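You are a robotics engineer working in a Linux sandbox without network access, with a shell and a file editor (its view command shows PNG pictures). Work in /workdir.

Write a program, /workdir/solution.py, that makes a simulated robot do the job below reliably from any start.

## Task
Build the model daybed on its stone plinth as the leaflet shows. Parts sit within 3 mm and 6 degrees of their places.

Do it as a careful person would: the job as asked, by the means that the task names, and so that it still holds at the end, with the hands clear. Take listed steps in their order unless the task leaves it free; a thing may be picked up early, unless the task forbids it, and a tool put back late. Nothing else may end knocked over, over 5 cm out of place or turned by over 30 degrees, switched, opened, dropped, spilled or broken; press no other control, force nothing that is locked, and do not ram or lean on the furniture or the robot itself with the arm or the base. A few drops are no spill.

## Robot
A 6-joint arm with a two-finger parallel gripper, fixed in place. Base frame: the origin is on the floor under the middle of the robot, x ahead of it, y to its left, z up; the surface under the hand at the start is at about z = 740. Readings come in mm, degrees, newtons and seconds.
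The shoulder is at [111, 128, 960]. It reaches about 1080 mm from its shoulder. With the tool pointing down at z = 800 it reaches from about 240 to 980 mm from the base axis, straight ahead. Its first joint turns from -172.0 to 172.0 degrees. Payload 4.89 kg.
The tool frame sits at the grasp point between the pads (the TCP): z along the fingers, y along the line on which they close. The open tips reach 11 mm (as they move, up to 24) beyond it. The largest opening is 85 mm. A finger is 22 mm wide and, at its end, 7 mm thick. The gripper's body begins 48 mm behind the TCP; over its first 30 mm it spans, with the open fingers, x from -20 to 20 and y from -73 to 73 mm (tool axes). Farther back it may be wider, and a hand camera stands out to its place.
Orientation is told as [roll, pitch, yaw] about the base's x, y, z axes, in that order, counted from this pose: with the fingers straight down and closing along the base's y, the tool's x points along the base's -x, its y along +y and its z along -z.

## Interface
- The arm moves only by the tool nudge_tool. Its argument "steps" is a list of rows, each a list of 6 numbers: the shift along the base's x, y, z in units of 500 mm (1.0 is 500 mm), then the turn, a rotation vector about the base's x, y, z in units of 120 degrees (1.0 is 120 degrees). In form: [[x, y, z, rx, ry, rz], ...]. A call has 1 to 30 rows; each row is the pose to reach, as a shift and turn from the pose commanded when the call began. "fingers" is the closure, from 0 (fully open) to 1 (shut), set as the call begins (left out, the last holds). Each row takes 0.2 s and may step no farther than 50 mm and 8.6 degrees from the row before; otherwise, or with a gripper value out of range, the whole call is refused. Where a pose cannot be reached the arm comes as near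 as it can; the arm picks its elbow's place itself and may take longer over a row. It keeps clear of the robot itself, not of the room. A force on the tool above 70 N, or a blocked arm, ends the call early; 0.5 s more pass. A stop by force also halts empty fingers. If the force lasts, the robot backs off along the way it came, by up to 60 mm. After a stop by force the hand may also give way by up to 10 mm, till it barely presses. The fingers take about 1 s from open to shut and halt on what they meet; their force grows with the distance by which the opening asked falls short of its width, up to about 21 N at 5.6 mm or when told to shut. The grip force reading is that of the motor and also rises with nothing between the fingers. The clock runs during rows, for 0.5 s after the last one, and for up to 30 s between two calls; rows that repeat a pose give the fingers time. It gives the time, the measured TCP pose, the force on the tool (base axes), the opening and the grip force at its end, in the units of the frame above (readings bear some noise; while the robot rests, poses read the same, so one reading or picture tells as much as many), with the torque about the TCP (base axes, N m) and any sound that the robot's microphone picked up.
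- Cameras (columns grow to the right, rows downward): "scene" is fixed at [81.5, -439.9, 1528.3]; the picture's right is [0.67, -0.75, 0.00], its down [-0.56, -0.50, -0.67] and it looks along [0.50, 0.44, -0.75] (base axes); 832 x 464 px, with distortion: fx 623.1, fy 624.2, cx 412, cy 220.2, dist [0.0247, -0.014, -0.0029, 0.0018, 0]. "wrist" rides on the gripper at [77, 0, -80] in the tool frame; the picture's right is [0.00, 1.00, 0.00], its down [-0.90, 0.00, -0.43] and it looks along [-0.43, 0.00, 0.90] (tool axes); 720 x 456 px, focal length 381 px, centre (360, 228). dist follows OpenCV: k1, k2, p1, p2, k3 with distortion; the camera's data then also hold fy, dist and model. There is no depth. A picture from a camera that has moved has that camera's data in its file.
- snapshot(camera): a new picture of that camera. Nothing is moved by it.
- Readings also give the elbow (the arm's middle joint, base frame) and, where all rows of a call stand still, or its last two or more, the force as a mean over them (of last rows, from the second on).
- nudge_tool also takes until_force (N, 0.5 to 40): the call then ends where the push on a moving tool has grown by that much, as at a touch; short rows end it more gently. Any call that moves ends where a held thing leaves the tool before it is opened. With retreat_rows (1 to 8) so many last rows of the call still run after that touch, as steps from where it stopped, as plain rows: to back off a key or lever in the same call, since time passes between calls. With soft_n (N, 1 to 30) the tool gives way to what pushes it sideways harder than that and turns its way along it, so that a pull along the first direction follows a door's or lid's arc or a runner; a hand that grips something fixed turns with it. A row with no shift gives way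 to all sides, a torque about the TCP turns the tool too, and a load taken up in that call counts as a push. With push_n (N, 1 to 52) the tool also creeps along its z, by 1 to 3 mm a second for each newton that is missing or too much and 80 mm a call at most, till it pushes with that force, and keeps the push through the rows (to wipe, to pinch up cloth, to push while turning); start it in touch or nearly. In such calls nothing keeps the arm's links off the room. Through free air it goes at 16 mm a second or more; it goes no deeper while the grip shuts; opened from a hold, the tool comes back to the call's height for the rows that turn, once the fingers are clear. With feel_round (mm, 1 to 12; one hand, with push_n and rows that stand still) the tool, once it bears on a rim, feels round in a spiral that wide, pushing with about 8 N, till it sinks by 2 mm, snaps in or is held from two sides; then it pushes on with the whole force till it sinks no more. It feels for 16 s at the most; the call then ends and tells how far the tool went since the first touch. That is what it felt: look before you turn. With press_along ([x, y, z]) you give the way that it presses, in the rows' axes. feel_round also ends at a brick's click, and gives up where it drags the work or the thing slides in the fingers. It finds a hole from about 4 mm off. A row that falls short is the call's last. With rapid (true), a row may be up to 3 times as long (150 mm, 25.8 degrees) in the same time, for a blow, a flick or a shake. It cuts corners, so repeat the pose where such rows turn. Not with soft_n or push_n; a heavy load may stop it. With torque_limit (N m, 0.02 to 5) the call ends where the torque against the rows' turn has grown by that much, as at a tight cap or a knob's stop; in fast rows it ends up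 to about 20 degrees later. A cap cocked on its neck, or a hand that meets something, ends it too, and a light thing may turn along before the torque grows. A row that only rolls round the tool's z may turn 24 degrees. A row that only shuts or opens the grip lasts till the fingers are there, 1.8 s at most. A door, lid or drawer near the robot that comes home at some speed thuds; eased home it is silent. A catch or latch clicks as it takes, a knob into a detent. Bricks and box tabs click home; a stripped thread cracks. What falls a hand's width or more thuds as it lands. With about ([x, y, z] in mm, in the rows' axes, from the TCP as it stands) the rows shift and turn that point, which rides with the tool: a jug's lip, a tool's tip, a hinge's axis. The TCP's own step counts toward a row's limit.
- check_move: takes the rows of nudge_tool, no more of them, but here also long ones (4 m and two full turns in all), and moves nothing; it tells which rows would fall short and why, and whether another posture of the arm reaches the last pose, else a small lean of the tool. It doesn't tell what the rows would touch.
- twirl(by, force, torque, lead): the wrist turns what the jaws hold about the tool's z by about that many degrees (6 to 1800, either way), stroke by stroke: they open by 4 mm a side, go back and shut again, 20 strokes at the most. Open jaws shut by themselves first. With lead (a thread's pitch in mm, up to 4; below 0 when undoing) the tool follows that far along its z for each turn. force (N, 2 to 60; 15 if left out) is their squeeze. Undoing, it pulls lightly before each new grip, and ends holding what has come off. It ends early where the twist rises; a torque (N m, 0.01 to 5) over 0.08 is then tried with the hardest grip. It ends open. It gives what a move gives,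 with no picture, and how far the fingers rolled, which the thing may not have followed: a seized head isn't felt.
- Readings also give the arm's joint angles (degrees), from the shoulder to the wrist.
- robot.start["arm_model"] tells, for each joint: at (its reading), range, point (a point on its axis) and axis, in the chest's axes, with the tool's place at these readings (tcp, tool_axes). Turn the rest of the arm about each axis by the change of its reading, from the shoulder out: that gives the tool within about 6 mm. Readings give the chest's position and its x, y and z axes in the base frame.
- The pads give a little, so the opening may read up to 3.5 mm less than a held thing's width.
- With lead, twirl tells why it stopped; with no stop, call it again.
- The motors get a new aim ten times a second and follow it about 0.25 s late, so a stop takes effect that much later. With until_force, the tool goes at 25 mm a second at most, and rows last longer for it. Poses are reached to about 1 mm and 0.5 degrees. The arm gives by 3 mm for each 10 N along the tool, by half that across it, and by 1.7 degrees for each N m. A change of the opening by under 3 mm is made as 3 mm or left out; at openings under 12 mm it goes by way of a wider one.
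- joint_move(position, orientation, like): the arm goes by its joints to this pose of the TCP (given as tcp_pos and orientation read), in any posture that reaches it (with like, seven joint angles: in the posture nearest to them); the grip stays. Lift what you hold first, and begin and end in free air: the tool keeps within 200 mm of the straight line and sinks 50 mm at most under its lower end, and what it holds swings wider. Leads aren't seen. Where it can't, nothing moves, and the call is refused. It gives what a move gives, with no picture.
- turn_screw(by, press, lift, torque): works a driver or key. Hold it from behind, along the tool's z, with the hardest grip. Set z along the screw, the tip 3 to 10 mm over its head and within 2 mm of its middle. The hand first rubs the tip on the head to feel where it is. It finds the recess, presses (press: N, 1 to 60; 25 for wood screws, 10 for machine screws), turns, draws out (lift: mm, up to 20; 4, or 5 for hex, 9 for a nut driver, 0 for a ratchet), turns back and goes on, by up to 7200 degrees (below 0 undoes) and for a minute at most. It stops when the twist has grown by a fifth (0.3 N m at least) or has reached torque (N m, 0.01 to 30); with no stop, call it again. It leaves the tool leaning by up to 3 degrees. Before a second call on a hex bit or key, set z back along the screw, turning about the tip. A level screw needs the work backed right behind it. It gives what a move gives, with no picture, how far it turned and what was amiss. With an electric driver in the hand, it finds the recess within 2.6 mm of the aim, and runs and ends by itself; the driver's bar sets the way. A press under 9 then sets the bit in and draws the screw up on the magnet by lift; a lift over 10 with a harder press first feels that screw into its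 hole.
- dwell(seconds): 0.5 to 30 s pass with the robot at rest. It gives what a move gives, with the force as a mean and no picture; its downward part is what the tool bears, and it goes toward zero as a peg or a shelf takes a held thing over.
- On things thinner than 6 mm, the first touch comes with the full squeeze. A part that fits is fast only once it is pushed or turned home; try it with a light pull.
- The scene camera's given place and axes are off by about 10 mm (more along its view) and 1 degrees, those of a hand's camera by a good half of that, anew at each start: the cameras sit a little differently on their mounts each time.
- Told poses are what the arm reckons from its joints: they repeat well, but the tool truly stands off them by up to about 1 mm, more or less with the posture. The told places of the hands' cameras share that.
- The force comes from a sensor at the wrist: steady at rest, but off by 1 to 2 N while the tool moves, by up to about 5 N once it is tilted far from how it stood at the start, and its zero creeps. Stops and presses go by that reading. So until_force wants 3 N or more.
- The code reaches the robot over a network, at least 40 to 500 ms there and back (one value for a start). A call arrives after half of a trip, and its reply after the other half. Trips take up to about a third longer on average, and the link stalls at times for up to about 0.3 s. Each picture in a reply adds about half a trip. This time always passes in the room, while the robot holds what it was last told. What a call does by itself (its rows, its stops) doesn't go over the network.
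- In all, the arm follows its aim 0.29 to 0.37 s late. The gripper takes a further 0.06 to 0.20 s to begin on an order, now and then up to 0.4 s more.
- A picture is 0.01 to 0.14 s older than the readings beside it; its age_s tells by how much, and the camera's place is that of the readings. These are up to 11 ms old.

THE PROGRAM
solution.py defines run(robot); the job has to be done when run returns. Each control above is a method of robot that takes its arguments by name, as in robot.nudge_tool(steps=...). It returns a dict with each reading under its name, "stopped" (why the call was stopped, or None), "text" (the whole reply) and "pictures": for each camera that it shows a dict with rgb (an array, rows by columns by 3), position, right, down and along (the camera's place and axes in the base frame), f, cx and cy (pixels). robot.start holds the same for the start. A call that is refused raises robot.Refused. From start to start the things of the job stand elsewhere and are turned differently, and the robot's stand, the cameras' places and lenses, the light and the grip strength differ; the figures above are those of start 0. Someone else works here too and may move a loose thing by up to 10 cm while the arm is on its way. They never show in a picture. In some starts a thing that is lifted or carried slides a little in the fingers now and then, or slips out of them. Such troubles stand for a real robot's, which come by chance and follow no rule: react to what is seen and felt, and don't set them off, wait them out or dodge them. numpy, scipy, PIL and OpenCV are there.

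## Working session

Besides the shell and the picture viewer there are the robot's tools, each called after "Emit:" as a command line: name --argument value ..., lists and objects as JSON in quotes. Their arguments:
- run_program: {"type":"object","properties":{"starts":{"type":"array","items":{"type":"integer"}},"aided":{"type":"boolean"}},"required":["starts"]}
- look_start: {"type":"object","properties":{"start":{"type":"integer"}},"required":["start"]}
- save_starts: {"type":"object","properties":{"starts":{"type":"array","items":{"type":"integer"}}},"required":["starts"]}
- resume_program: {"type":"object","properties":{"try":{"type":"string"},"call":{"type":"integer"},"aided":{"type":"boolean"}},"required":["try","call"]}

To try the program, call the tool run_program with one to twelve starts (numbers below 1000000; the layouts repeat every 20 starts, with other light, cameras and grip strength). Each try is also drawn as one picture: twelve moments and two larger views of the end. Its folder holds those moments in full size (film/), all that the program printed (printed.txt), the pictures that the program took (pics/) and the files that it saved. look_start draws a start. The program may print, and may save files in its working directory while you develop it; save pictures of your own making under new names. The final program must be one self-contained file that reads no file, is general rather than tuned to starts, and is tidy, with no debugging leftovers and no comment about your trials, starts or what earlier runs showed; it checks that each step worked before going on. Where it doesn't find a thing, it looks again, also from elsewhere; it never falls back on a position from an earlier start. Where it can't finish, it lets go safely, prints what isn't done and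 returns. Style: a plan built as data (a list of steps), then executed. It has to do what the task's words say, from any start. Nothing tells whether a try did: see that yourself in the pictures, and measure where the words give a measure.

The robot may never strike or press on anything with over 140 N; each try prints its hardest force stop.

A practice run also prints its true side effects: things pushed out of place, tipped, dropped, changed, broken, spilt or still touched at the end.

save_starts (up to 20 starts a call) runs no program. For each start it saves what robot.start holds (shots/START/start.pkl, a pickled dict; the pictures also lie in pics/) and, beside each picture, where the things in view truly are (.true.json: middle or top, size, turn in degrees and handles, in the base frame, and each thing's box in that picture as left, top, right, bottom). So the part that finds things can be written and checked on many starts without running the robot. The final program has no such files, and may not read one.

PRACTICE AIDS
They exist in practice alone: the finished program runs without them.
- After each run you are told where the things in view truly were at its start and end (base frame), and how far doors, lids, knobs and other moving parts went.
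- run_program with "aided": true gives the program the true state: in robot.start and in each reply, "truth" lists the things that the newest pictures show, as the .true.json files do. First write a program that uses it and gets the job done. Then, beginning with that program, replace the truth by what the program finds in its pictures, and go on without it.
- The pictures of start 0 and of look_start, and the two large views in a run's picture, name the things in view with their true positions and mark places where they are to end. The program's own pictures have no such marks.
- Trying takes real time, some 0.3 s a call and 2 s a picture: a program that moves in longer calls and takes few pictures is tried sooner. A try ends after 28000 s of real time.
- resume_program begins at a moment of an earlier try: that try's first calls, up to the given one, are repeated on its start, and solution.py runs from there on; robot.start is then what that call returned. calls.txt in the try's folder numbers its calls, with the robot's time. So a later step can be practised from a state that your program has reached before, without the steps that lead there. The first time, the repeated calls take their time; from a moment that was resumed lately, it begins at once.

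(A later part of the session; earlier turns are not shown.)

```bash
cd /workdir && cat src/d_vision.py src/e_arm.py
```

```text
# ---------------------------------------------------------------- the hand's shape

def tip_reach(gap):
    """How far the finger tips stand beyond the TCP at an opening."""
    return np.sqrt(57.5 ** 2 - (gap / 2 - 5.5) ** 2) - 33.0


@functools.cache
def finger_pieces(gap):
    h, e = gap / 2, tip_reach(gap)
    knuckle = (np.interp(gap, (0, 25, 55, 85), (48, 57, 58, 59.5)),
               np.interp(gap, (0, 25, 55, 85), (-61.5, -66.6, -75, -84)))

    def link(side, a, b, radius, half):
        ends = [p for end in (a, b) for p in circle(radius, *end, sides=6)]
        return Piece([(x, side * y, z) for x in both(half) for y, z in ends], PLAIN)

    pieces = []
    for side in (-1, 1):
        pieces += [box(both(11), (side * h, side * (h + 7)), (e - 38, e), colour=PLAIN),
                   box(both(9), (side * (h + 7), side * (h + 13.5)), (e - 40, e - 5), colour=PLAIN),
                   link(side, (h + 8, e - 45), (h + 24, e - 49), 7.5, 15),
                   link(side, (h + 24, e - 49), knuckle, 7.5, 15),
                   link(side, (h + 8, e - 45), (13, -80), 7.0, 19.5)]
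    return pieces


BODY = Solid([stack((oblong(22, 24), -46), (oblong(22, 44), -83), (oblong(35, 44), -96)),
              stack((circle(51), -96), (circle(51), -290)),
              box((60, 106), both(21), (-116, -70)), box((-56, 70), both(18), (-122, -78))])


@functools.cache
def hand_skin(gap, spacing=2.0):
    """Points on the hand in the tool frame, closest at the finger tips."""
    pieces = finger_pieces(gap)
    tips, links = pieces[:2] + pieces[5:7], pieces[2:5] + pieces[7:]
    return np.vstack([Solid(tips).skin(spacing), Solid(links).skin(spacing + 4),
                      BODY.skin(spacing + 8)]).astype(np.float32)


# ---------------------------------------------------------------- pictures

MOUNT = pose((77, 0, -80), turn(Z, 90) @ turn(X, -25.46))


def chroma(rgb):
    smooth = cv2.GaussianBlur(rgb.astype(np.float32), (0, 0), 0.8) + 4
    log = np.log(smooth)
    return log[..., 0] - log[..., 1], log[..., 1] - log[..., 2], smooth[..., 0]


def table_chroma(rgb):
    """The table's tint in a picture: it stands for the camera's colour cast."""
    a, b, red = chroma(rgb)
    like = (a > 0.08) & (a < 0.42) & (b > 0.18) & (b < 0.5) & (b > 0.85 * a) & (red > 60)
    return (np.median(a[like]), np.median(b[like])) if like.sum() > 2000 else (0.22, 0.32)


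def ramp(value, low, high):
    return np.clip((value - low) / (high - low), 0, 1)


class Camera:
    """What is known of the hand camera: its true seat relative to the told one, and its tint."""

    def __init__(self, tint):
        self.seat, self.tint = np.eye(4), tint


class View:
    """A picture with its place, sorted into the colours of the kit."""

    def __init__(self, picture, camera, gap):
        axes = np.array([picture['right'], picture['down'], picture['along']]).T
        self.told = pose(picture['position'], Rotation.from_matrix(axes).as_matrix())
        self.camera, self.gap, self.rgb = camera, gap, picture['rgb']
        self.f = picture['f']
        self.centre = np.array([picture['cx'], picture['cy']]) - 0.5
        self.size = np.array(self.rgb.shape[1::-1])
        self.smooth = cv2.GaussianBlur(self.rgb.astype(np.float32), (0, 0), 0.6)
        a, b, red = chroma(self.rgb)
        a, b = a - camera.tint[0], b - camera.tint[1]
        self.colours = cv2.merge([
            ramp(a - 0.6 * b, 0.09, 0.2) * ramp(a, -0.02, 0.05),
            ramp(0.6 * b - a, 0.14, 0.24) * ramp(b, 0.08, 0.16),
            ramp(-a, 0.12, 0.18) * ramp(0.6 * b - a, 0.02, 0.06) * ramp(-b, 0, 0.1) * ramp(red, 25, 40),
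            ramp(-a, 0.06, 0.11) * ramp(-b, 0.14, 0.2)])
        self.mask_hand()

    @property
    def place(self):
        return self.told @ self.camera.seat

    @property
    def tool(self):
        return self.told @ inverse(MOUNT)

    def project(self, points):
        T = self.place
        local = (points - T[:3, 3]) @ T[:3, :3]
        depth = np.maximum(local[:, 2], 1.0)
        return local[:, :2] / depth[:, None] * self.f + self.centre, local[:, 2]

    def blot(self, image, pieces, T, margin):
        """Zeroes the image where the pieces show, and a margin (px) around."""
        for piece in pieces:
            uv, depth = self.project(carry(T, piece.corners))
            if depth.min() > 5:
                outline = cv2.convexHull(np.round(np.clip(uv, -3000, 3000) * 8).astype(np.int32))
                cv2.fillConvexPoly(image, outline, 0, shift=3)
                cv2.polylines(image, [outline], True, 0, 2 * margin, shift=3)

    def mask_hand(self):
        free = np.pad(np.ones(self.size[::-1] - 6, np.uint8), 3)
        self.blot(free, finger_pieces(round(self.gap)), self.tool, 5)
        self.free = free > 0

    def shows(self, uv):
        u, v = np.clip(np.round(uv), 0, self.size - 1).astype(int).T
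        return self.free[v, u]


# ---------------------------------------------------------------- fitting models to pictures

CHANNEL = np.array([0, 0, 1, 2, -1])


@dataclass
class Edges:
    """The edge samples of a solid that a view shows; the normals of an outline point outward."""
    points: np.ndarray
    uv: np.ndarray
    normal: np.ndarray
    outline: np.ndarray
    rim: np.ndarray
    channel: np.ndarray


def seen_edges(solid, T, view, others=(), pitch=2.5):
    eye = view.place[:3, 3]
    local_eye = carry(inverse(T), eye)
    points, tangents, rounded, rims = solid.edge_samples()
    stride = max(1, int(pitch * np.linalg.norm(local_eye - solid.middle) / view.f / solid.spacing))
    index = np.arange(0, len(points), stride)
    uv, depth = view.project(carry(T, points[index]))
    index = index[view.shows(uv) & (depth > 20)]
    across = np.cross(tangents[index], unit(local_eye - points[index]))
    index = index[np.linalg.norm(across, axis=1) > 0.3]
    if len(index) < 4:
        return None
    index = index[~solid.hits(points[index], local_eye).any(0)]
    for other, place in others:
        if len(index):
            back = inverse(place)
            index = index[~other.hits(carry(back @ T, points[index]), carry(back, eye)).any(0)]
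    if len(index) < 4:
        return None
    p = points[index]
    across = unit(np.cross(tangents[index], local_eye - p))
    ahead, behind = (solid.hits(p + s * across, local_eye, through=True) for s in (0.25, -0.25))
    outline = (ahead.any(0) != behind.any(0)) & ~rims[index]
    across[ahead.any(0) & outline] *= -1
    channel = CHANNEL[solid.colours[(ahead | behind).argmax(0)]]
    world = carry(T, p)
    uv = view.project(world)[0]
    run = unit(view.project(carry(T, p + 0.2 * tangents[index]))[0] - uv)
    normal = np.c_[-run[:, 1], run[:, 0]]
    normal *= np.sign(((view.project(carry(T, p + 0.2 * across))[0] - uv) * normal).sum(1))[:, None]
    keep = outline | ~rounded[index]
    return Edges(world[keep], uv[keep], normal[keep], outline[keep], rims[index][keep], channel[keep])


def profiles(image, edges, steps):
    grid = (edges.uv[:, None] + steps[None, :, None] * edges.normal[:, None]).astype(np.float32)
    return cv2.remap(image, grid[..., 0], grid[..., 1], cv2.INTER_LINEAR,
                     borderMode=cv2.BORDER_REPLICATE)


def match_edges(edges, view, reach):
    """How far along its normal each sample finds an edge in the picture, and how clear that is."""
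    pace = 0.5 if reach < 6 else 1.0
    pad = int(2 / pace)
    n = int(np.ceil(reach / pace))
    steps = np.arange(-n - pad, n + pad + 1) * pace
    rows = np.arange(len(edges.uv))
    shade = profiles(view.smooth, edges, steps)
    k = int(1 / pace)
    change = np.linalg.norm(shade[:, 2 * k:] - shade[:, :-2 * k], axis=2)
    change = change[:, pad - k - 1:change.shape[1] - (pad - k - 1)]
    level = np.linalg.norm(shade[:, 2 * pad:] + shade[:, :-2 * pad], axis=2) / 2
    before, here, after = change[:, :-2], change[:, 1:-1], change[:, 2:]
    contrast = here / (level + 40)
    clear = (here >= before) * (here > after) * ramp(contrast, 0.03, 0.14)
    own = profiles(view.colours, edges, steps)[rows, :, np.maximum(edges.channel, 0)]
    inside, outside = own[:, :-2 * pad], own[:, 2 * pad:]
    coloured = (edges.outline & (edges.channel >= 0))[:, None]
    if reach < 6:
        clear *= np.where(coloured, (0.25 + 0.75 * inside) * (1 - 0.5 * outside), 0.6)
    else:
        clear *= np.where(coloured, inside * (1 - outside), 0.3 * edges.rim[:, None])
    steps = steps[pad:-pad]
    best = (clear * (1 + contrast) * np.exp(-(steps / reach) ** 2)).argmax(1)
    a, b, c = before[rows, best], here[rows, best], after[rows, best]
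    found = steps[best] + pace * np.clip(0.5 * (a - c) / np.minimum(a - 2 * b + c, -1e-6), -0.5, 0.5)
    return found, clear[rows, best] * view.shows(edges.uv + found[:, None] * edges.normal)


def pull(edges, view):
    """How each sample's place along its normal changes as its point moves (px per mm)."""
    T = view.place
    local = (edges.points - T[:3, 3]) @ T[:3, :3]
    scaled = edges.normal * view.f / local[:, 2:]
    return np.c_[scaled, -(scaled * local[:, :2]).sum(1) / local[:, 2]] @ T[:3, :3].T


def solve(J, found, weight, scale, prior, wanted):
    """A robust least-squares step; the prior pulls it toward the wanted one."""
    step = np.zeros(J.shape[1])
    for width in (2.0, 1.4, 1.0, 1.0):
        w = weight / (1 + ((found - J @ step) / (width * scale)) ** 2) ** 2
        information = (J * w[:, None]).T @ J
        step = np.linalg.solve(information + prior, J.T @ (w * found) + prior @ wanted)
    return step, information


def stiffness(shift, angle):
    """The prior for spreads along (mm) and about (degrees) the three axes."""
    return np.diag(1 / np.r_[np.ones(3) * shift, np.radians(np.ones(3) * angle)] ** 2)


FREE, UNTILTED = stiffness(15, 20), stiffness(15, (0.01, 0.01, 20))
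SLIDING = stiffness((15, 15, 0.3), (0.01, 0.01, 10))
SEATED = stiffness((4, 4, 1), (1, 1, 5))
COARSE, FINE = (10, 8, 6, 4, 3), (4, 3, 2, 2)


def alone(solid):
    return [(solid, np.eye(4))]


def group_edges(group, T, view, others, pitch=2.5):
    """The edges that a view shows of solids that are fixed to one another."""
    placed = [(solid, T @ local) for solid, local in group]
    found = [seen_edges(*member, view, [*others, *(m for m in placed if m is not member)], pitch)
             for member in placed]
    found = [vars(edges).values() for edges in found if edges is not None and len(edges.uv)]
    return Edges(*map(np.concatenate, zip(*found))) if found else None


def fit(group, T, views, prior, reaches, others=()):
    """Moves a group of solids till their edges lie on those in the views."""
    anchor = T
    for reach in reaches:
        rows = []
        for view in views:
            edges = group_edges(group, T, view, others, max(2.5, 0.6 * reach))
            if edges is not None:
                g = pull(edges, view)
                found, clear = match_edges(edges, view, reach)
                rows.append((np.c_[g, np.cross(edges.points - T[:3, 3], g)], found,
                             clear * min(1, 60 / len(clear))))
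        if not rows:
            break
        J, found, weight = (np.concatenate(column) for column in zip(*rows))
        step, _ = solve(J, found, weight * 3 / reach, 0.45 * reach, prior, step_between(T, anchor))
        T = stepped(T, step)
    return T


def likeness(group, T, views, others=()):
    """How well the views bear out a pose: near 1 if its outline is found all round."""
    found, total = 0.0, 1e-6
    for view in views:
        edges = group_edges(group, T, view, others)
        if edges is not None:
            offset, clear = match_edges(edges, view, 2)
            clear = clear * ramp(-np.abs(offset), -2.0, -0.6)
            outer = edges.outline & (edges.channel >= 0)
            found += clear[outer].sum() + 0.5 * (clear[~outer] / 0.6 - 0.4).sum()
            total += outer.sum() + 0.15 * (~outer).sum()
    return found / total


def refit(group, poses, views, prior, others=()):
    """The likeliest pose near some given ones, and its likeness; a fit near the first one is favoured."""
    tried = [fit(group, poses[0], views, prior, FINE, others)]
    tried += [fit(group, T, views, prior, COARSE + FINE, others) for T in poses]
    scores = np.array([likeness(group, T, views, others) for T in tried])
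    best = np.argmax(scores + 0.03 * (np.arange(len(tried)) == 0))
    return tried[best], scores[best]


def calibrate(camera, views, plinth, reaches):
    """Fits the camera's seat and the plinth's pose together. Returns that pose and the misfit (px)."""
    prior = np.diag(np.r_[np.diag(stiffness(30, (0.3, 0.3, 30))), np.diag(stiffness(10, 2))])
    for reach in reaches:
        rows = []
        for view in views:
            edges = seen_edges(PLINTH, plinth, view)
            if edges is not None:
                C, g = view.place, pull(edges, view)
                own, local = g @ C[:3, :3], carry(inverse(C), edges.points)
                J = np.c_[g, np.cross(edges.points - plinth[:3, 3], g), -own, -np.cross(local, own)]
                rows.append((J, *match_edges(edges, view, reach)))
        J, found, weight = (np.concatenate(column) for column in zip(*rows))
        step, _ = solve(J, found, weight * 2 / reach ** 2, 0.45 * reach, prior, np.zeros(12))
        plinth = stepped(plinth, step[:6])
        camera.seat = camera.seat @ pose(step[6:9], rotation(step[9:]))
        for view in views:
            view.mask_hand()
    return plinth, np.sqrt(np.average((found - J @ step) ** 2, weights=weight + 1e-9))


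# ---------------------------------------------------------------- the arm

class Trouble(Exception):
    """Something did not go as planned; the step may be tried again."""


class Kinematics:
    """Joint angles of the arm, elbow up, for stacks of tool poses."""

    def __init__(self, start):
        model = start['arm_model']
        points = np.array(model['point']) + start['chest position']
        self.base = points[0]
        side = np.array(model['axis'][1])

        def in_plane(v):
            return np.linalg.norm(v - side * (v @ side))

        self.upper, self.fore = in_plane(points[3] - points[1]), in_plane(points[4] - points[3])
        self.offset = (points[5] - points[0]) @ side
        to_tcp = np.array(model['tcp']) + start['chest position'] - points[5]
        self.wrist, self.hand = abs(to_tcp @ model['axis'][5]), abs(to_tcp @ model['axis'][6])

    def solve(self, poses):
        """Angles (swing, shoulder, elbow, pitch, bend, roll) and the middles of the wrist's links."""
        x, z = poses[:, :3, 0], poses[:, :3, 2]
        centre = poses[:, :3, 3] - self.hand * z
        c = centre - self.base
        flat = np.maximum(np.hypot(c[:, 0], c[:, 1]), self.offset + 1)
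        swing = np.arctan2(c[:, 1], c[:, 0]) - np.arcsin(self.offset / flat)
        out = np.c_[np.cos(swing), np.sin(swing), 0 * swing]
        side = np.cross(Z, out)
        u = unit(np.cross(z, side))
        w = c - self.wrist * u
        r, h = (w * out).sum(1), w[:, 2]
        cosine = (r ** 2 + h ** 2 - self.upper ** 2 - self.fore ** 2) / (2 * self.upper * self.fore)
        elbow = np.arccos(np.clip(cosine, -1, 1))
        shoulder = np.arctan2(r, h) - np.arctan2(self.fore * np.sin(elbow),
                                                 self.upper + self.fore * np.cos(elbow))
        pitch = shoulder + elbow + np.pi / 2 - np.arctan2((u * out).sum(1), u[:, 2])
        bend = np.arccos(np.clip((z * side).sum(1), -1, 1))
        roll = np.arctan2(-(x * np.cross(z, u)).sum(1), -(x * u).sum(1))
        second = centre - self.wrist * u
        links = np.stack([centre, second, second - (self.offset - 7) * side], axis=1)
        return np.degrees(np.c_[swing, shoulder, elbow, pitch, bend, roll]), links, r

    def reaches(self, poses):
        q, _, out = self.solve(poses)
        return ((q[:, 2] > 12) & (q[:, 2] < 150) & (q[:, 3] > -50) & (q[:, 3] < 225) & (out > 110)
                & (np.abs(q[:, 4] - 90) < 68) & (np.abs(q[:, 5]) < 169) & (np.abs(q[:, 0]) < 150))


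def leaning(axis):
    """The shortest turn from straight down to this tool axis."""
    normal = np.cross(-Z, axis)
    return rotation(unit(normal) * np.arctan2(np.linalg.norm(normal), -axis[2]))


def yaw_of(T):
    return bearing((leaning(T[:3, 2]).T @ T[:3, :3] @ DOWN)[:, 0])


def upright(p, yaw, tilt=0.0):
    """A tool pose whose camera looks toward the yaw; a tilt leans the fingers that way too."""
    return pose(p, turn(Z, yaw) @ turn(Y, -tilt) @ DOWN)


def straight(A, B, pace=46.0, swing=7.8):
    step = step_between(A, B)
    n = int(np.ceil(max(np.linalg.norm(step[:3]) / pace, np.degrees(np.linalg.norm(step[3:])) / swing, 1)))
    return [stepped(A, step * (i + 1) / n) for i in range(n)]


class Arm:
    """Sends poses to the robot and keeps its last readings."""

    def __init__(self, robot):
        self.robot, self.kin = robot, Kinematics(robot.start)
        self.read(robot.start)
        self.aim, self.opening = self.pose, self.gap
        self.camera = Camera(table_chroma(robot.start['pictures']['wrist']['rgb']))
        self.biases = []

    def read(self, reply):
        self.reply, self.gap = reply, reply['finger_gap']
        self.force = np.array(reply.get('mean force', reply['force']), float)
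        R = Rotation.from_euler('xyz', reply['orientation'], degrees=True).as_matrix() @ DOWN
        self.pose = pose(reply['tcp_pos'], R)

    def follow(self, poses, opening=None, **options):
        """Goes through the poses. False if a call was stopped or fell short."""
        if opening is not None:
            self.opening = float(np.clip(opening, 0, 85.3))
            options['fingers'] = 1 - self.opening / 85.3
        for first in range(0, len(poses), 30):
            batch = poses[first:first + 30]
            steps = [step_between(self.aim, T) for T in batch]
            rows = [[*map(float, s[:3] / 500), *map(float, np.degrees(s[3:]) / 120)] for s in steps]
            self.read(self.robot.nudge_tool(steps=rows, **options))
            self.aim = batch[-1]
            distance, angle = apart(self.pose, self.aim)
            if self.reply['stopped'] or distance > 4 or angle > 2:
                self.aim = self.pose
                return False
        return True

    def line(self, T, pace=46.0, rest=0, **options):
        return self.follow(straight(self.aim, T, pace) + [T] * rest, **options)

    def swing(self, A, B):
        """Poses from A to B that roll the wrist the way round that its joint allows."""
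        rolls = self.kin.solve(np.array([A, B]))[0]
        first, last = yaw_of(A), yaw_of(B)
        last += 360 * np.round((first + np.diff(rolls[:, 0] - rolls[:, 5])[0] - last) / 360)
        lean = np.degrees(np.arccos(np.clip(A[:3, 2] @ B[:3, 2], -1, 1)))
        n = int(np.ceil(max(apart(A, B)[0] / 44, np.hypot(last - first, 1.2 * lean) / 7.0, 1)))
        poses = []
        for t in np.arange(1, n + 1) / n:
            axis = unit(A[:3, 2] * (1 - t) + B[:3, 2] * t)
            poses.append(pose(A[:3, 3] * (1 - t) + B[:3, 3] * t,
                              leaning(axis) @ turn(Z, first + t * (last - first)) @ DOWN))
        return [T for a, b in zip([A] + poses, poses) for T in straight(a, b, 48, 8.3)]

    def look(self):
        """A picture from the hand. Its told place is brought into the frame of the tool's readings."""
        view = View(self.robot.snapshot(camera='wrist')['pictures']['wrist'], self.camera, self.gap)
        bias = view.tool[:3, 3] - self.pose[:3, 3]
        self.biases.append(bias)
        view.told = shifted(view.told, -(bias + np.mean(self.biases[-25:], axis=0)) / 2)
        view.mask_hand()
        return view


def aimed(point, distance, azimuth, elevation, seat=np.eye(4)):
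    """The tool pose at which the camera looks at a point."""
    T = upright((0, 0, 0), azimuth, 90 - elevation - 25.46)
    camera = T @ MOUNT @ seat
    return shifted(T, point - distance * camera[:3, 2] - camera[:3, 3])
```

```bash
cd /workdir && cat src/f_find.py src/g_room.py
```

```text
# ---------------------------------------------------------------- finding things

SURE, LIKELY, FAINT = 0.7, 0.45, 0.25


class Grid:
    """Square cells over a patch of the table."""

    def __init__(self, low, high, cell):
        self.low, self.cell = np.array(low[:2], float), cell
        self.shape = tuple(np.ceil((np.array(high[:2]) - self.low) / cell).astype(int)[::-1] + 1)

    def cells(self, points):
        """Rows and columns of points; those outside go to the border."""
        return tuple(np.clip((points[..., i] - self.low[i]) / self.cell + 0.5, 0, self.shape[1 - i] - 1)
                     .astype(np.intp) for i in (1, 0))

    def points(self, rows, columns, z=TABLE):
        return np.stack(np.broadcast_arrays(self.low[0] + columns * self.cell,
                                            self.low[1] + rows * self.cell, z), axis=-1)

    def warp(self, view, image, z):
        """What a view shows at each cell, were it at this height."""
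        T = inverse(view.place)
        K = np.array([[view.f, 0, view.centre[0]], [0, view.f, view.centre[1]], [0, 0, 1]])
        H = K @ np.c_[T[:3, :2] * self.cell, carry(T, np.r_[self.low, z])]
        return cv2.warpPerspective(image, H, self.shape[::-1], flags=cv2.INTER_LINEAR | cv2.WARP_INVERSE_MAP)

    def relief(self, solids):
        """The height of the solids' tops in each cell."""
        heights = np.full(self.shape, TABLE, np.float32)
        for solid, T in solids:
            for piece in solid.pieces:
                corners = carry(T, piece.corners)
                (r0, r1), (c0, c1) = self.cells(np.array([corners.min(0), corners.max(0)]))
                normals = piece.normals @ T[:3, :3].T
                offsets = piece.offsets + normals @ T[:3, 3] + 0.4 * self.cell * np.hypot(*normals[:, :2].T)
                up = np.where(np.abs(normals[:, 2]) < 1e-4, 1e-4, normals[:, 2])
                z = (offsets - self.points(*np.mgrid[r0:r1 + 1, c0:c1 + 1], 0) @ normals.T) / up
                top = np.minimum(z[..., up > 0].min(-1), corners[:, 2].max())
                patch = heights[r0:r1 + 1, c0:c1 + 1]
                np.maximum(patch, np.where(top >= z[..., up < 0].max(-1), top, TABLE), out=patch)
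        return heights


def around(centre, radius, cell):
    return Grid(centre[:2] - radius, centre[:2] + radius, cell)


def disc(radius):
    """A round kernel; the radius is in cells."""
    n = int(radius)
    return (np.hypot(*np.mgrid[-n:n + 1, -n:n + 1]) <= radius + 0.3).astype(np.uint8)


def spot_plinth(view):
    """The pose of the largest patch of stone in a view, and whether it has the plinth's size."""
    grid = Grid((-200, -900), (1000, 700), 2.5)
    stone = grid.warp(view, view.colours[..., 2] * view.free, TABLE + 14) > 0.5
    stone = cv2.morphologyEx(stone.astype(np.uint8), cv2.MORPH_OPEN, np.ones((5, 5), np.uint8))
    count, labels, stats, _ = cv2.connectedComponentsWithStats(stone)
    found = []
    for label in range(1, count):
        points = grid.points(*np.nonzero(labels == label))[:, :2].astype(np.float32)
        (x, y), size, angle = cv2.minAreaRect(points)
        share = stats[label, cv2.CC_STAT_AREA] * grid.cell ** 2 / (260 * 140)
        if share > 0.15 and max(size) < 310 and min(size) < 190 and 250 < np.hypot(x, y) < 950:
            whole = abs(max(size) - 262) < 22 and abs(min(size) - 142) < 18
            found.append((share, pose((x, y, TABLE), turn(Z, angle + 90 * (size[1] > size[0]))), whole))
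    return max(found, key=lambda f: f[0])[1:] if found else (None, False)


class Hull:
    """Where a set of views shows red or yellow that no known thing accounts for."""

    def __init__(self, views, known):
        self.views = views
        self.images = [np.dstack([v.colours[..., :2], v.free]) * v.free[..., None] for v in views]
        for solid, T in known:
            self.explain(solid, T)

    def explain(self, solid, T):
        for view, image in zip(self.views, self.images):
            view.blot(image, solid.pieces, T, 2)

    def slice(self, grid, z, fewest=2):
        """Red and yellow at a height: near 1 where all views agree."""
        total = sum(grid.warp(view, image, z) for view, image in zip(self.views, self.images))
        return (total[..., :2] / np.maximum(total[..., 2:], fewest - 0.1)) ** 3


def resting(solid, R, place, z=TABLE):
    """The pose of a solid so turned, with its middle over a place and its lowest point at a height."""
    corners = solid.corners @ R.T
    middle = (corners.min(0) + corners.max(0)) / 2
    return pose((place[0] - middle[0], place[1] - middle[1], z - corners[:, 2].min()), R)


def settled(solid, T):
    """A pose that all but rests on the table, brought to rest on it."""
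    gap = carry(T, solid.corners)[:, 2].min() - TABLE
    return shifted(T, -gap * Z) if gap < 1.6 and np.abs(T[2, :3]).max() > 0.999 else T


def outline_kernels(solid, R, cell):
    """For each colour, a kernel that answers to the solid's outline as seen from above."""
    grid = around(np.zeros(2), cell * np.ceil((solid.radius + 10) / cell), cell / 2)
    T = resting(solid, R, (0, 0))
    channels = CHANNEL[solid.colours]
    masks = {c: grid.relief([(Solid([p for p, k in zip(solid.pieces, channels) if k == c]), T)]) > TABLE + 1
             for c in set(channels)}
    whole = np.any(list(masks.values()), axis=0).astype(np.uint8)
    ring = cv2.dilate(whole, disc(7 / grid.cell)) - cv2.dilate(whole, disc(1.5 / grid.cell))
    return {c: np.float32(mask / whole.sum() - 0.7 * ring / ring.sum()) for c, mask in masks.items()}


def guesses(kind, hull, grid, allowed, lift):
    """Rough poses of a kind's parts, the likeliest first, grouped by the place that they account for."""
    solid, peaks = kind.solid, []
    for R in kind.rests:
        z = TABLE + lift + min(0.7 * np.ptp(solid.corners @ R[2]), 30)
        colours = np.maximum(hull.slice(grid, z), hull.slice(grid, z + 9)) * allowed[..., None]
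        kernels = outline_kernels(solid, R, grid.cell)
        size = len(next(iter(kernels.values())))
        reach = np.hypot(*np.ptp(solid.corners @ R[:2].T, axis=0)) / 2
        yaws = np.linspace(0, 180, int(np.pi * reach / 5) + 1, endpoint=False)
        best, best_yaw = np.zeros(grid.shape, np.float32), np.zeros(grid.shape)
        for yaw in yaws:
            M = cv2.getRotationMatrix2D((size // 2,) * 2, -yaw, 1)
            score = 0
            for channel, kernel in kernels.items():
                kernel = cv2.blur(cv2.warpAffine(kernel, M, (size, size)), (2, 2))[::2, ::2] * 4
                score = score + cv2.filter2D(colours[..., channel], -1, kernel, borderType=cv2.BORDER_CONSTANT)
            best_yaw[score > best] = yaw
            best = np.maximum(best, score)
        for row, column in np.argwhere((best > 0.25) & (best >= cv2.dilate(best, disc(4)))):
            peaks.append((best[row, column], grid.points(row, column), best_yaw[row, column], R))
    groups = []
    for score, place, yaw, R in sorted(peaks, key=lambda peak: -peak[0]):
        group = next((g for g in groups if np.linalg.norm(g[1] - place) < 18), None)
        if group is None:
            groups.append(group := (score, place, []))
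        for T in (resting(solid, turn(Z, yaw + flip) @ R, place, TABLE + lift) for flip in (0, 180)):
            if score > 0.6 * group[0] and not any(same_pose(kind, T, other, 14, 12) for other in group[2]):
                group[2].append(T)
    return [poses for _, _, poses in groups]


def same_pose(kind, A, B, distance, angle):
    middle = pose(kind.solid.middle)
    return any(np.all(np.less(apart(A @ middle, twin @ middle), (distance, angle))) for twin in kind.twins(B))


def best_views(solid, T, views, count=5):
    """Views that show a solid well, from directions as different as may be."""
    points = carry(T, solid.corners)
    middle = carry(T, solid.middle)
    rated = []
    for view in views:
        sight = view.place[:3, 3] - middle
        shown = view.shows(view.project(points)[0]).mean()
        if shown > 0.3:
            rated.append((shown ** 2 / np.linalg.norm(sight), unit(sight), view))
    chosen = []
    while rated and len(chosen) < count:
        chosen.append(max(rated, key=lambda r: r[0] * min([0.6] + [np.linalg.norm(r[1] - c[1]) for c in chosen])))
        rated = [r for r in rated if r is not chosen[-1]]
    return [view for _, _, view in chosen]


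def near_by(solid, T, solids, reach=50):
    """Those of the solids that come near one."""
    points = carry(T, solid.skin(10.0))
    return [(other, place) for other, place in solids
            if other.distance(carry(inverse(place), points)).min() < reach]


def pin_down(kind, poses, views, solids, thorough=False):
    """The best of some rough poses after fitting, and its likeness. Its tilt is kept if that will do."""
    group = alone(kind.solid)
    views, others = best_views(kind.solid, poses[0], views), near_by(kind.solid, poses[0], solids)
    if len(views) < 2:
        return poses[0], 0.0

    def rated(T, prior, reaches, handicap=0.0):
        T = fit(group, T, views, prior, reaches, others)
        return T, likeness(group, T, views, others) - handicap

    kept = sorted((rated(T, UNTILTED, COARSE) for T in poses), key=lambda pair: -pair[1])
    tried = [rated(kept[0][0], UNTILTED, (2, 2))]
    if tried[0][1] > 0.12:
        tried += [rated(T, FREE, (8, 6) + FINE, 0.04) for T, _ in kept[:3]]
    best = max(tried, key=lambda pair: pair[1])
    if thorough and 0.25 < best[1] < SURE:
        middle, lengthwise = pose(kind.solid.middle), np.eye(3)[np.argmax(kind.solid.high - kind.solid.low)]
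        starts = [(T @ pose(by * lengthwise), UNTILTED, 0.0) for T, _ in kept[:4] for by in both(9)]
        best = max(best, *(rated(T, prior, COARSE + FINE, cost) for T, prior, cost in starts), key=lambda pair: pair[1])
        for axis, angle in itertools.product(np.eye(3), both(22)):
            if best[1] < SURE:
                T = best[0] @ middle @ pose(R=turn(axis, angle)) @ inverse(middle)
                best = max(best, rated(T, FREE, COARSE + FINE, 0.04), key=lambda pair: pair[1])
    return best


def search(kind, count, hull, grid, allowed, solids, lift=0.0):
    """Up to so many parts of a kind, as poses with their likeness."""
    found, groups = [], guesses(kind, hull, grid, allowed, lift)[:count + 3]
    for poses in groups:
        found.append(pin_down(kind, poses, hull.views, solids))
        if DEBUG: print('   ', kind.name, len(poses), carry(found[-1][0], kind.solid.middle).round(), round(slope(found[-1][0][:3, 2])), round(found[-1][1], 2))  #DBG
        if sum(score > SURE for _, score in found) >= count:
            break
    if sum(score > 0.6 for _, score in found) < count:
        for index in sorted(range(len(found)), key=lambda i: -found[i][1])[:count + 1]:
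            if found[index][1] < 0.6:
                found[index] = pin_down(kind, [found[index][0], *groups[index]], hull.views, solids, True)
                if DEBUG: print('     thorough', carry(found[index][0], kind.solid.middle).round(), round(slope(found[index][0][:3, 2])), round(found[index][1], 2))  #DBG
    chosen = []
    for T, score in sorted(found, key=lambda pair: -pair[1]):
        taken = [(kind.solid, other) for other, _ in chosen] + [s for s in solids if s[0].colours[0] != PLAIN]
        if score > LIKELY and not near_by(kind.solid, T, taken, -3):
            chosen.append((T, score))
    return chosen[:count]


def locate_bench(views, centre):
    """The bench's pose, by a rail that stands in its holder; None if no holders bear one out."""
    hull, grid = Hull(views, []), around(centre, 520, 3.0)
    everywhere, group = np.ones(grid.shape, bool), [(solid, np.eye(4)) for solid in HOLDERS]
    best = 0.35, None
    for name, places in RACKED.items():
        kind = KINDS[name]
        for T, _ in search(replace(kind, rests=kind.rests[:1]), kind.count + 1, hull, grid, everywhere, []):
            for (x, y, yaw), flip in itertools.product(places, (0, 180)):
                bench = pose((*T[:2, 3], TABLE), turn(Z, bearing(T[:3, 0]) + flip - yaw)) @ pose((-x, -y, 0))
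                if (centre - bench[:3, 3]) @ bench[:3, 1] < -100:
                    bench = fit(group, bench, views, SLIDING, (5,) + FINE)
                    best = max(best, (likeness(group, bench, views), bench), key=lambda pair: pair[0])
                    if DEBUG: print('bench', name, bench[:3, 3].round(), round(likeness(group, bench, views), 2))  #DBG
        if best[0] > SURE:
            break
    return best[1]


def find_leaflets(views, bench):
    """The leaflets at the back of the bench, by their pale lower edges."""
    corners = carry(bench, BENCH)
    grid = Grid(corners.min(0) - 200, corners.max(0) + 200, 3.0)
    seen = sum(grid.warp(v, np.dstack([v.colours[..., 3] * v.free, v.free]), TABLE + 2) for v in views)
    pale = (seen[..., 0] + 0.05) / (seen[..., 1] + 0.1)
    edge, side = np.linspace(-204, 204, 24), np.linspace(6, 60, 8)
    inner, outer = (np.array([(x, -5 * s, 0) for x in edge]
                             + [(k * (210 + 6 * s), y, 0) for k in (-1, 1) for y in side]) for s in (-1, 1))
    found = []
    for xs in (np.arange(-200, 200, 4), np.arange(600, 850, 4)):
        places = carry(bench, np.array([(x, y, 0) for x in xs for y in np.arange(-20, 120, 4)]))
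        rated = []
        for yaw in range(-20, 21, 2):
            R = bench[:3, :3] @ turn(Z, yaw)
            score = (pale[grid.cells(places[:, None] + inner @ R.T)]
                     - pale[grid.cells(places[:, None] + outer @ R.T)]).mean(1)
            rated.append((score.max(), pose(places[score.argmax()], R)))
        score, T = max(rated, key=lambda pair: pair[0])
        if DEBUG: print('leaflet', round(score, 2), carry(inverse(bench), T[:3, 3]).round(), round(bearing((inverse(bench) @ T)[:3, 0])))  #DBG
        if score > 0.12:
            found.append((LEAFLET, T))
    return found


DEBUG = False  #DBG
# ---------------------------------------------------------------- the room

@dataclass(eq=False)
class Thing:
    """A part of the kit, where it is believed to be, and the step that has built it in."""
    kind: Kind
    pose: np.ndarray
    built: object = None

    @property
    def placed(self):
        return self.kind.solid, self.pose

    @property
    def middle(self):
        return carry(self.pose, self.kind.solid.middle)


class Relief:
    """The heights of what stands on a patch of the table."""

    def __init__(self, grid, solids):
        self.grid, self.layers = grid, {0: grid.relief(solids)}

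    def layer(self, margin):
        if margin not in self.layers:
            self.layers[margin] = cv2.dilate(self.layers[0], disc(margin / self.grid.cell))
        return self.layers[margin]

    def over(self, points, margin):
        """How high points are over all that stands within a margin of them."""
        return points[..., 2] - self.layer(margin)[self.grid.cells(points)]

    def headroom(self, poses, points, margin):
        """The least such height, for a body of points at each of some poses."""
        poses = np.asarray(poses, np.float32)
        return self.over(points @ poses[:, :3, :3].transpose(0, 2, 1) + poses[:, None, :3, 3], margin).min(1)

    def tightness(self, T, points):
        """The cost of bringing a body straight down to a pose; infinite if it would touch."""
        world = carry(T, points)
        return next((cost for margin, cost in ((6, 0), (3, 0.4), (1.2, 1.2))
                     if self.over(world, margin).min() > 1.0), np.inf)


class Room:
    """What is known of the bench and all that stands on it."""

    def __init__(self, plinth):
        self.plinth, self.bench = plinth, None
        self.holders, self.clutter, self.things = [], [], []

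    def solids(self, *without):
        return ([(PLINTH, self.plinth)] * (self.plinth is not None) + self.holders + self.clutter
                + [thing.placed for thing in self.things if thing not in without])

    def loose(self, kind=None):
        return [thing for thing in self.things if not thing.built and kind in (None, thing.kind)]

    def missing(self, kind):
        return kind.count - sum(thing.kind is kind for thing in self.things)

    def open_steps(self, plan):
        return [step for step in plan if not any(thing.built is step for thing in self.things)]

    def seat_of(self, step):
        """Where a step's part belongs; for one that goes into the seat frame, by where that has come to lie."""
        frames = [t for t in self.things if t.built and t.built is not step and t.kind.solid is FRAME and step.depth]
        return (frames[0].pose @ inverse(frames[0].built.seat) if frames else self.plinth) @ step.seat

    def in_place(self, step, T, tolerance=2.0):
        seat = step.kind.nearest(self.seat_of(step), T)
        return same_pose(step.kind, T, seat, tolerance, 8) and abs(step_between(seat, T)[5]) < np.radians(2 * tolerance)

    def on_plinth(self, thing):
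        return bool(near_by(*thing.placed, [(PLINTH_SPACE, self.plinth)], 3))

    def move_model(self, plinth):
        for thing in self.things:
            if thing.built:
                thing.pose = plinth @ inverse(self.plinth) @ thing.pose
        self.plinth = plinth

    def chart(self, *without):
        return Relief(Grid((-300, -1200), (1300, 900), 4.0), self.solids(*without))

    def close_up(self, point, *without):
        return Relief(around(point, 270, 1.0), self.solids(*without))

    def on_bench(self, points):
        local = carry(inverse(self.bench), points)
        return ((local >= BENCH.min(0)) & (local <= BENCH.max(0)))[..., :2].all(-1)

    def free_spots(self, thing, count=4):
        """Roomy places on the table, well within reach, to set a thing down."""
        chart = self.chart(thing)
        points = chart.grid.points(*np.indices(chart.grid.shape))
        free = (chart.layer(0) < TABLE + 1) & self.on_bench(points)
        room = np.minimum(ndimage.distance_transform_edt(free) * chart.grid.cell, thing.kind.solid.radius + 70)
        reach = np.hypot(points[..., 0], points[..., 1])
        merit = room - np.abs(reach - 620) / 12 - np.linalg.norm(points - thing.middle, axis=2) / 60
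        merit[(reach < 380) | (reach > 880) | (room < thing.kind.solid.radius + 8)] = -np.inf
        spots = []
        while len(spots) < count and np.isfinite(merit.max()):
            spots.append(points.reshape(-1, 3)[merit.argmax()])
            merit[np.linalg.norm(points - spots[-1], axis=2) < 70] = -np.inf
        return spots


def route(arm, chart, goal, body, hub):
    """Poses that take a body up, across and down to the goal, as clear of everything as may be."""
    start, best = arm.aim, (np.inf, None)

    def raised(T, height, inward):
        return shifted(T, max(height - T[2, 3], 0) * Z + inward * unit((hub - T[:3, 3]) * (1, 1, 0)))

    def rise(T, via):
        """Straight up for the first bit, so that the hand is free before it moves aside."""
        return [T, shifted(T, min(via[2, 3] - T[2, 3], 30) * Z), via]

    low = min(start[2, 3], goal[2, 3])
    options = itertools.product(low + np.array([0, 40, 80, 130, 190, 260, 340]), *[(0, 70, 160)] * 2)
    for height, out, back in sorted(options, key=lambda o: o[0] + o[1] + o[2]):
        cost = (height - low + out + back) / 100
        if cost >= best[0]:
            break
        up, down = rise(start, raised(start, height, out)), rise(goal, raised(goal, height, back))[::-1]
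        if not arm.kin.reaches(np.array(up[1:] + down)).all():
            continue
        up, down = ([T for a, b in zip(leg, leg[1:]) if apart(a, b)[0] > 1 for T in straight(a, b)]
                    for leg in (up, down))
        first, last = raised(start, height, out), raised(goal, height, back)
        path = up + up[-1:] + arm.swing(first, last) + [last] * bool(down) + down
        poses = np.array(path)
        if arm.kin.reaches(poses).all() and chart.over(arm.kin.solve(poses)[1], 60).min() > 60:
            cost += 0.6 * (chart.headroom(poses, body, 16) < 16).sum()
            if cost < best[0] and chart.headroom(poses, body, 0).min() > 2:
                best = cost, path
    return best[1]
```

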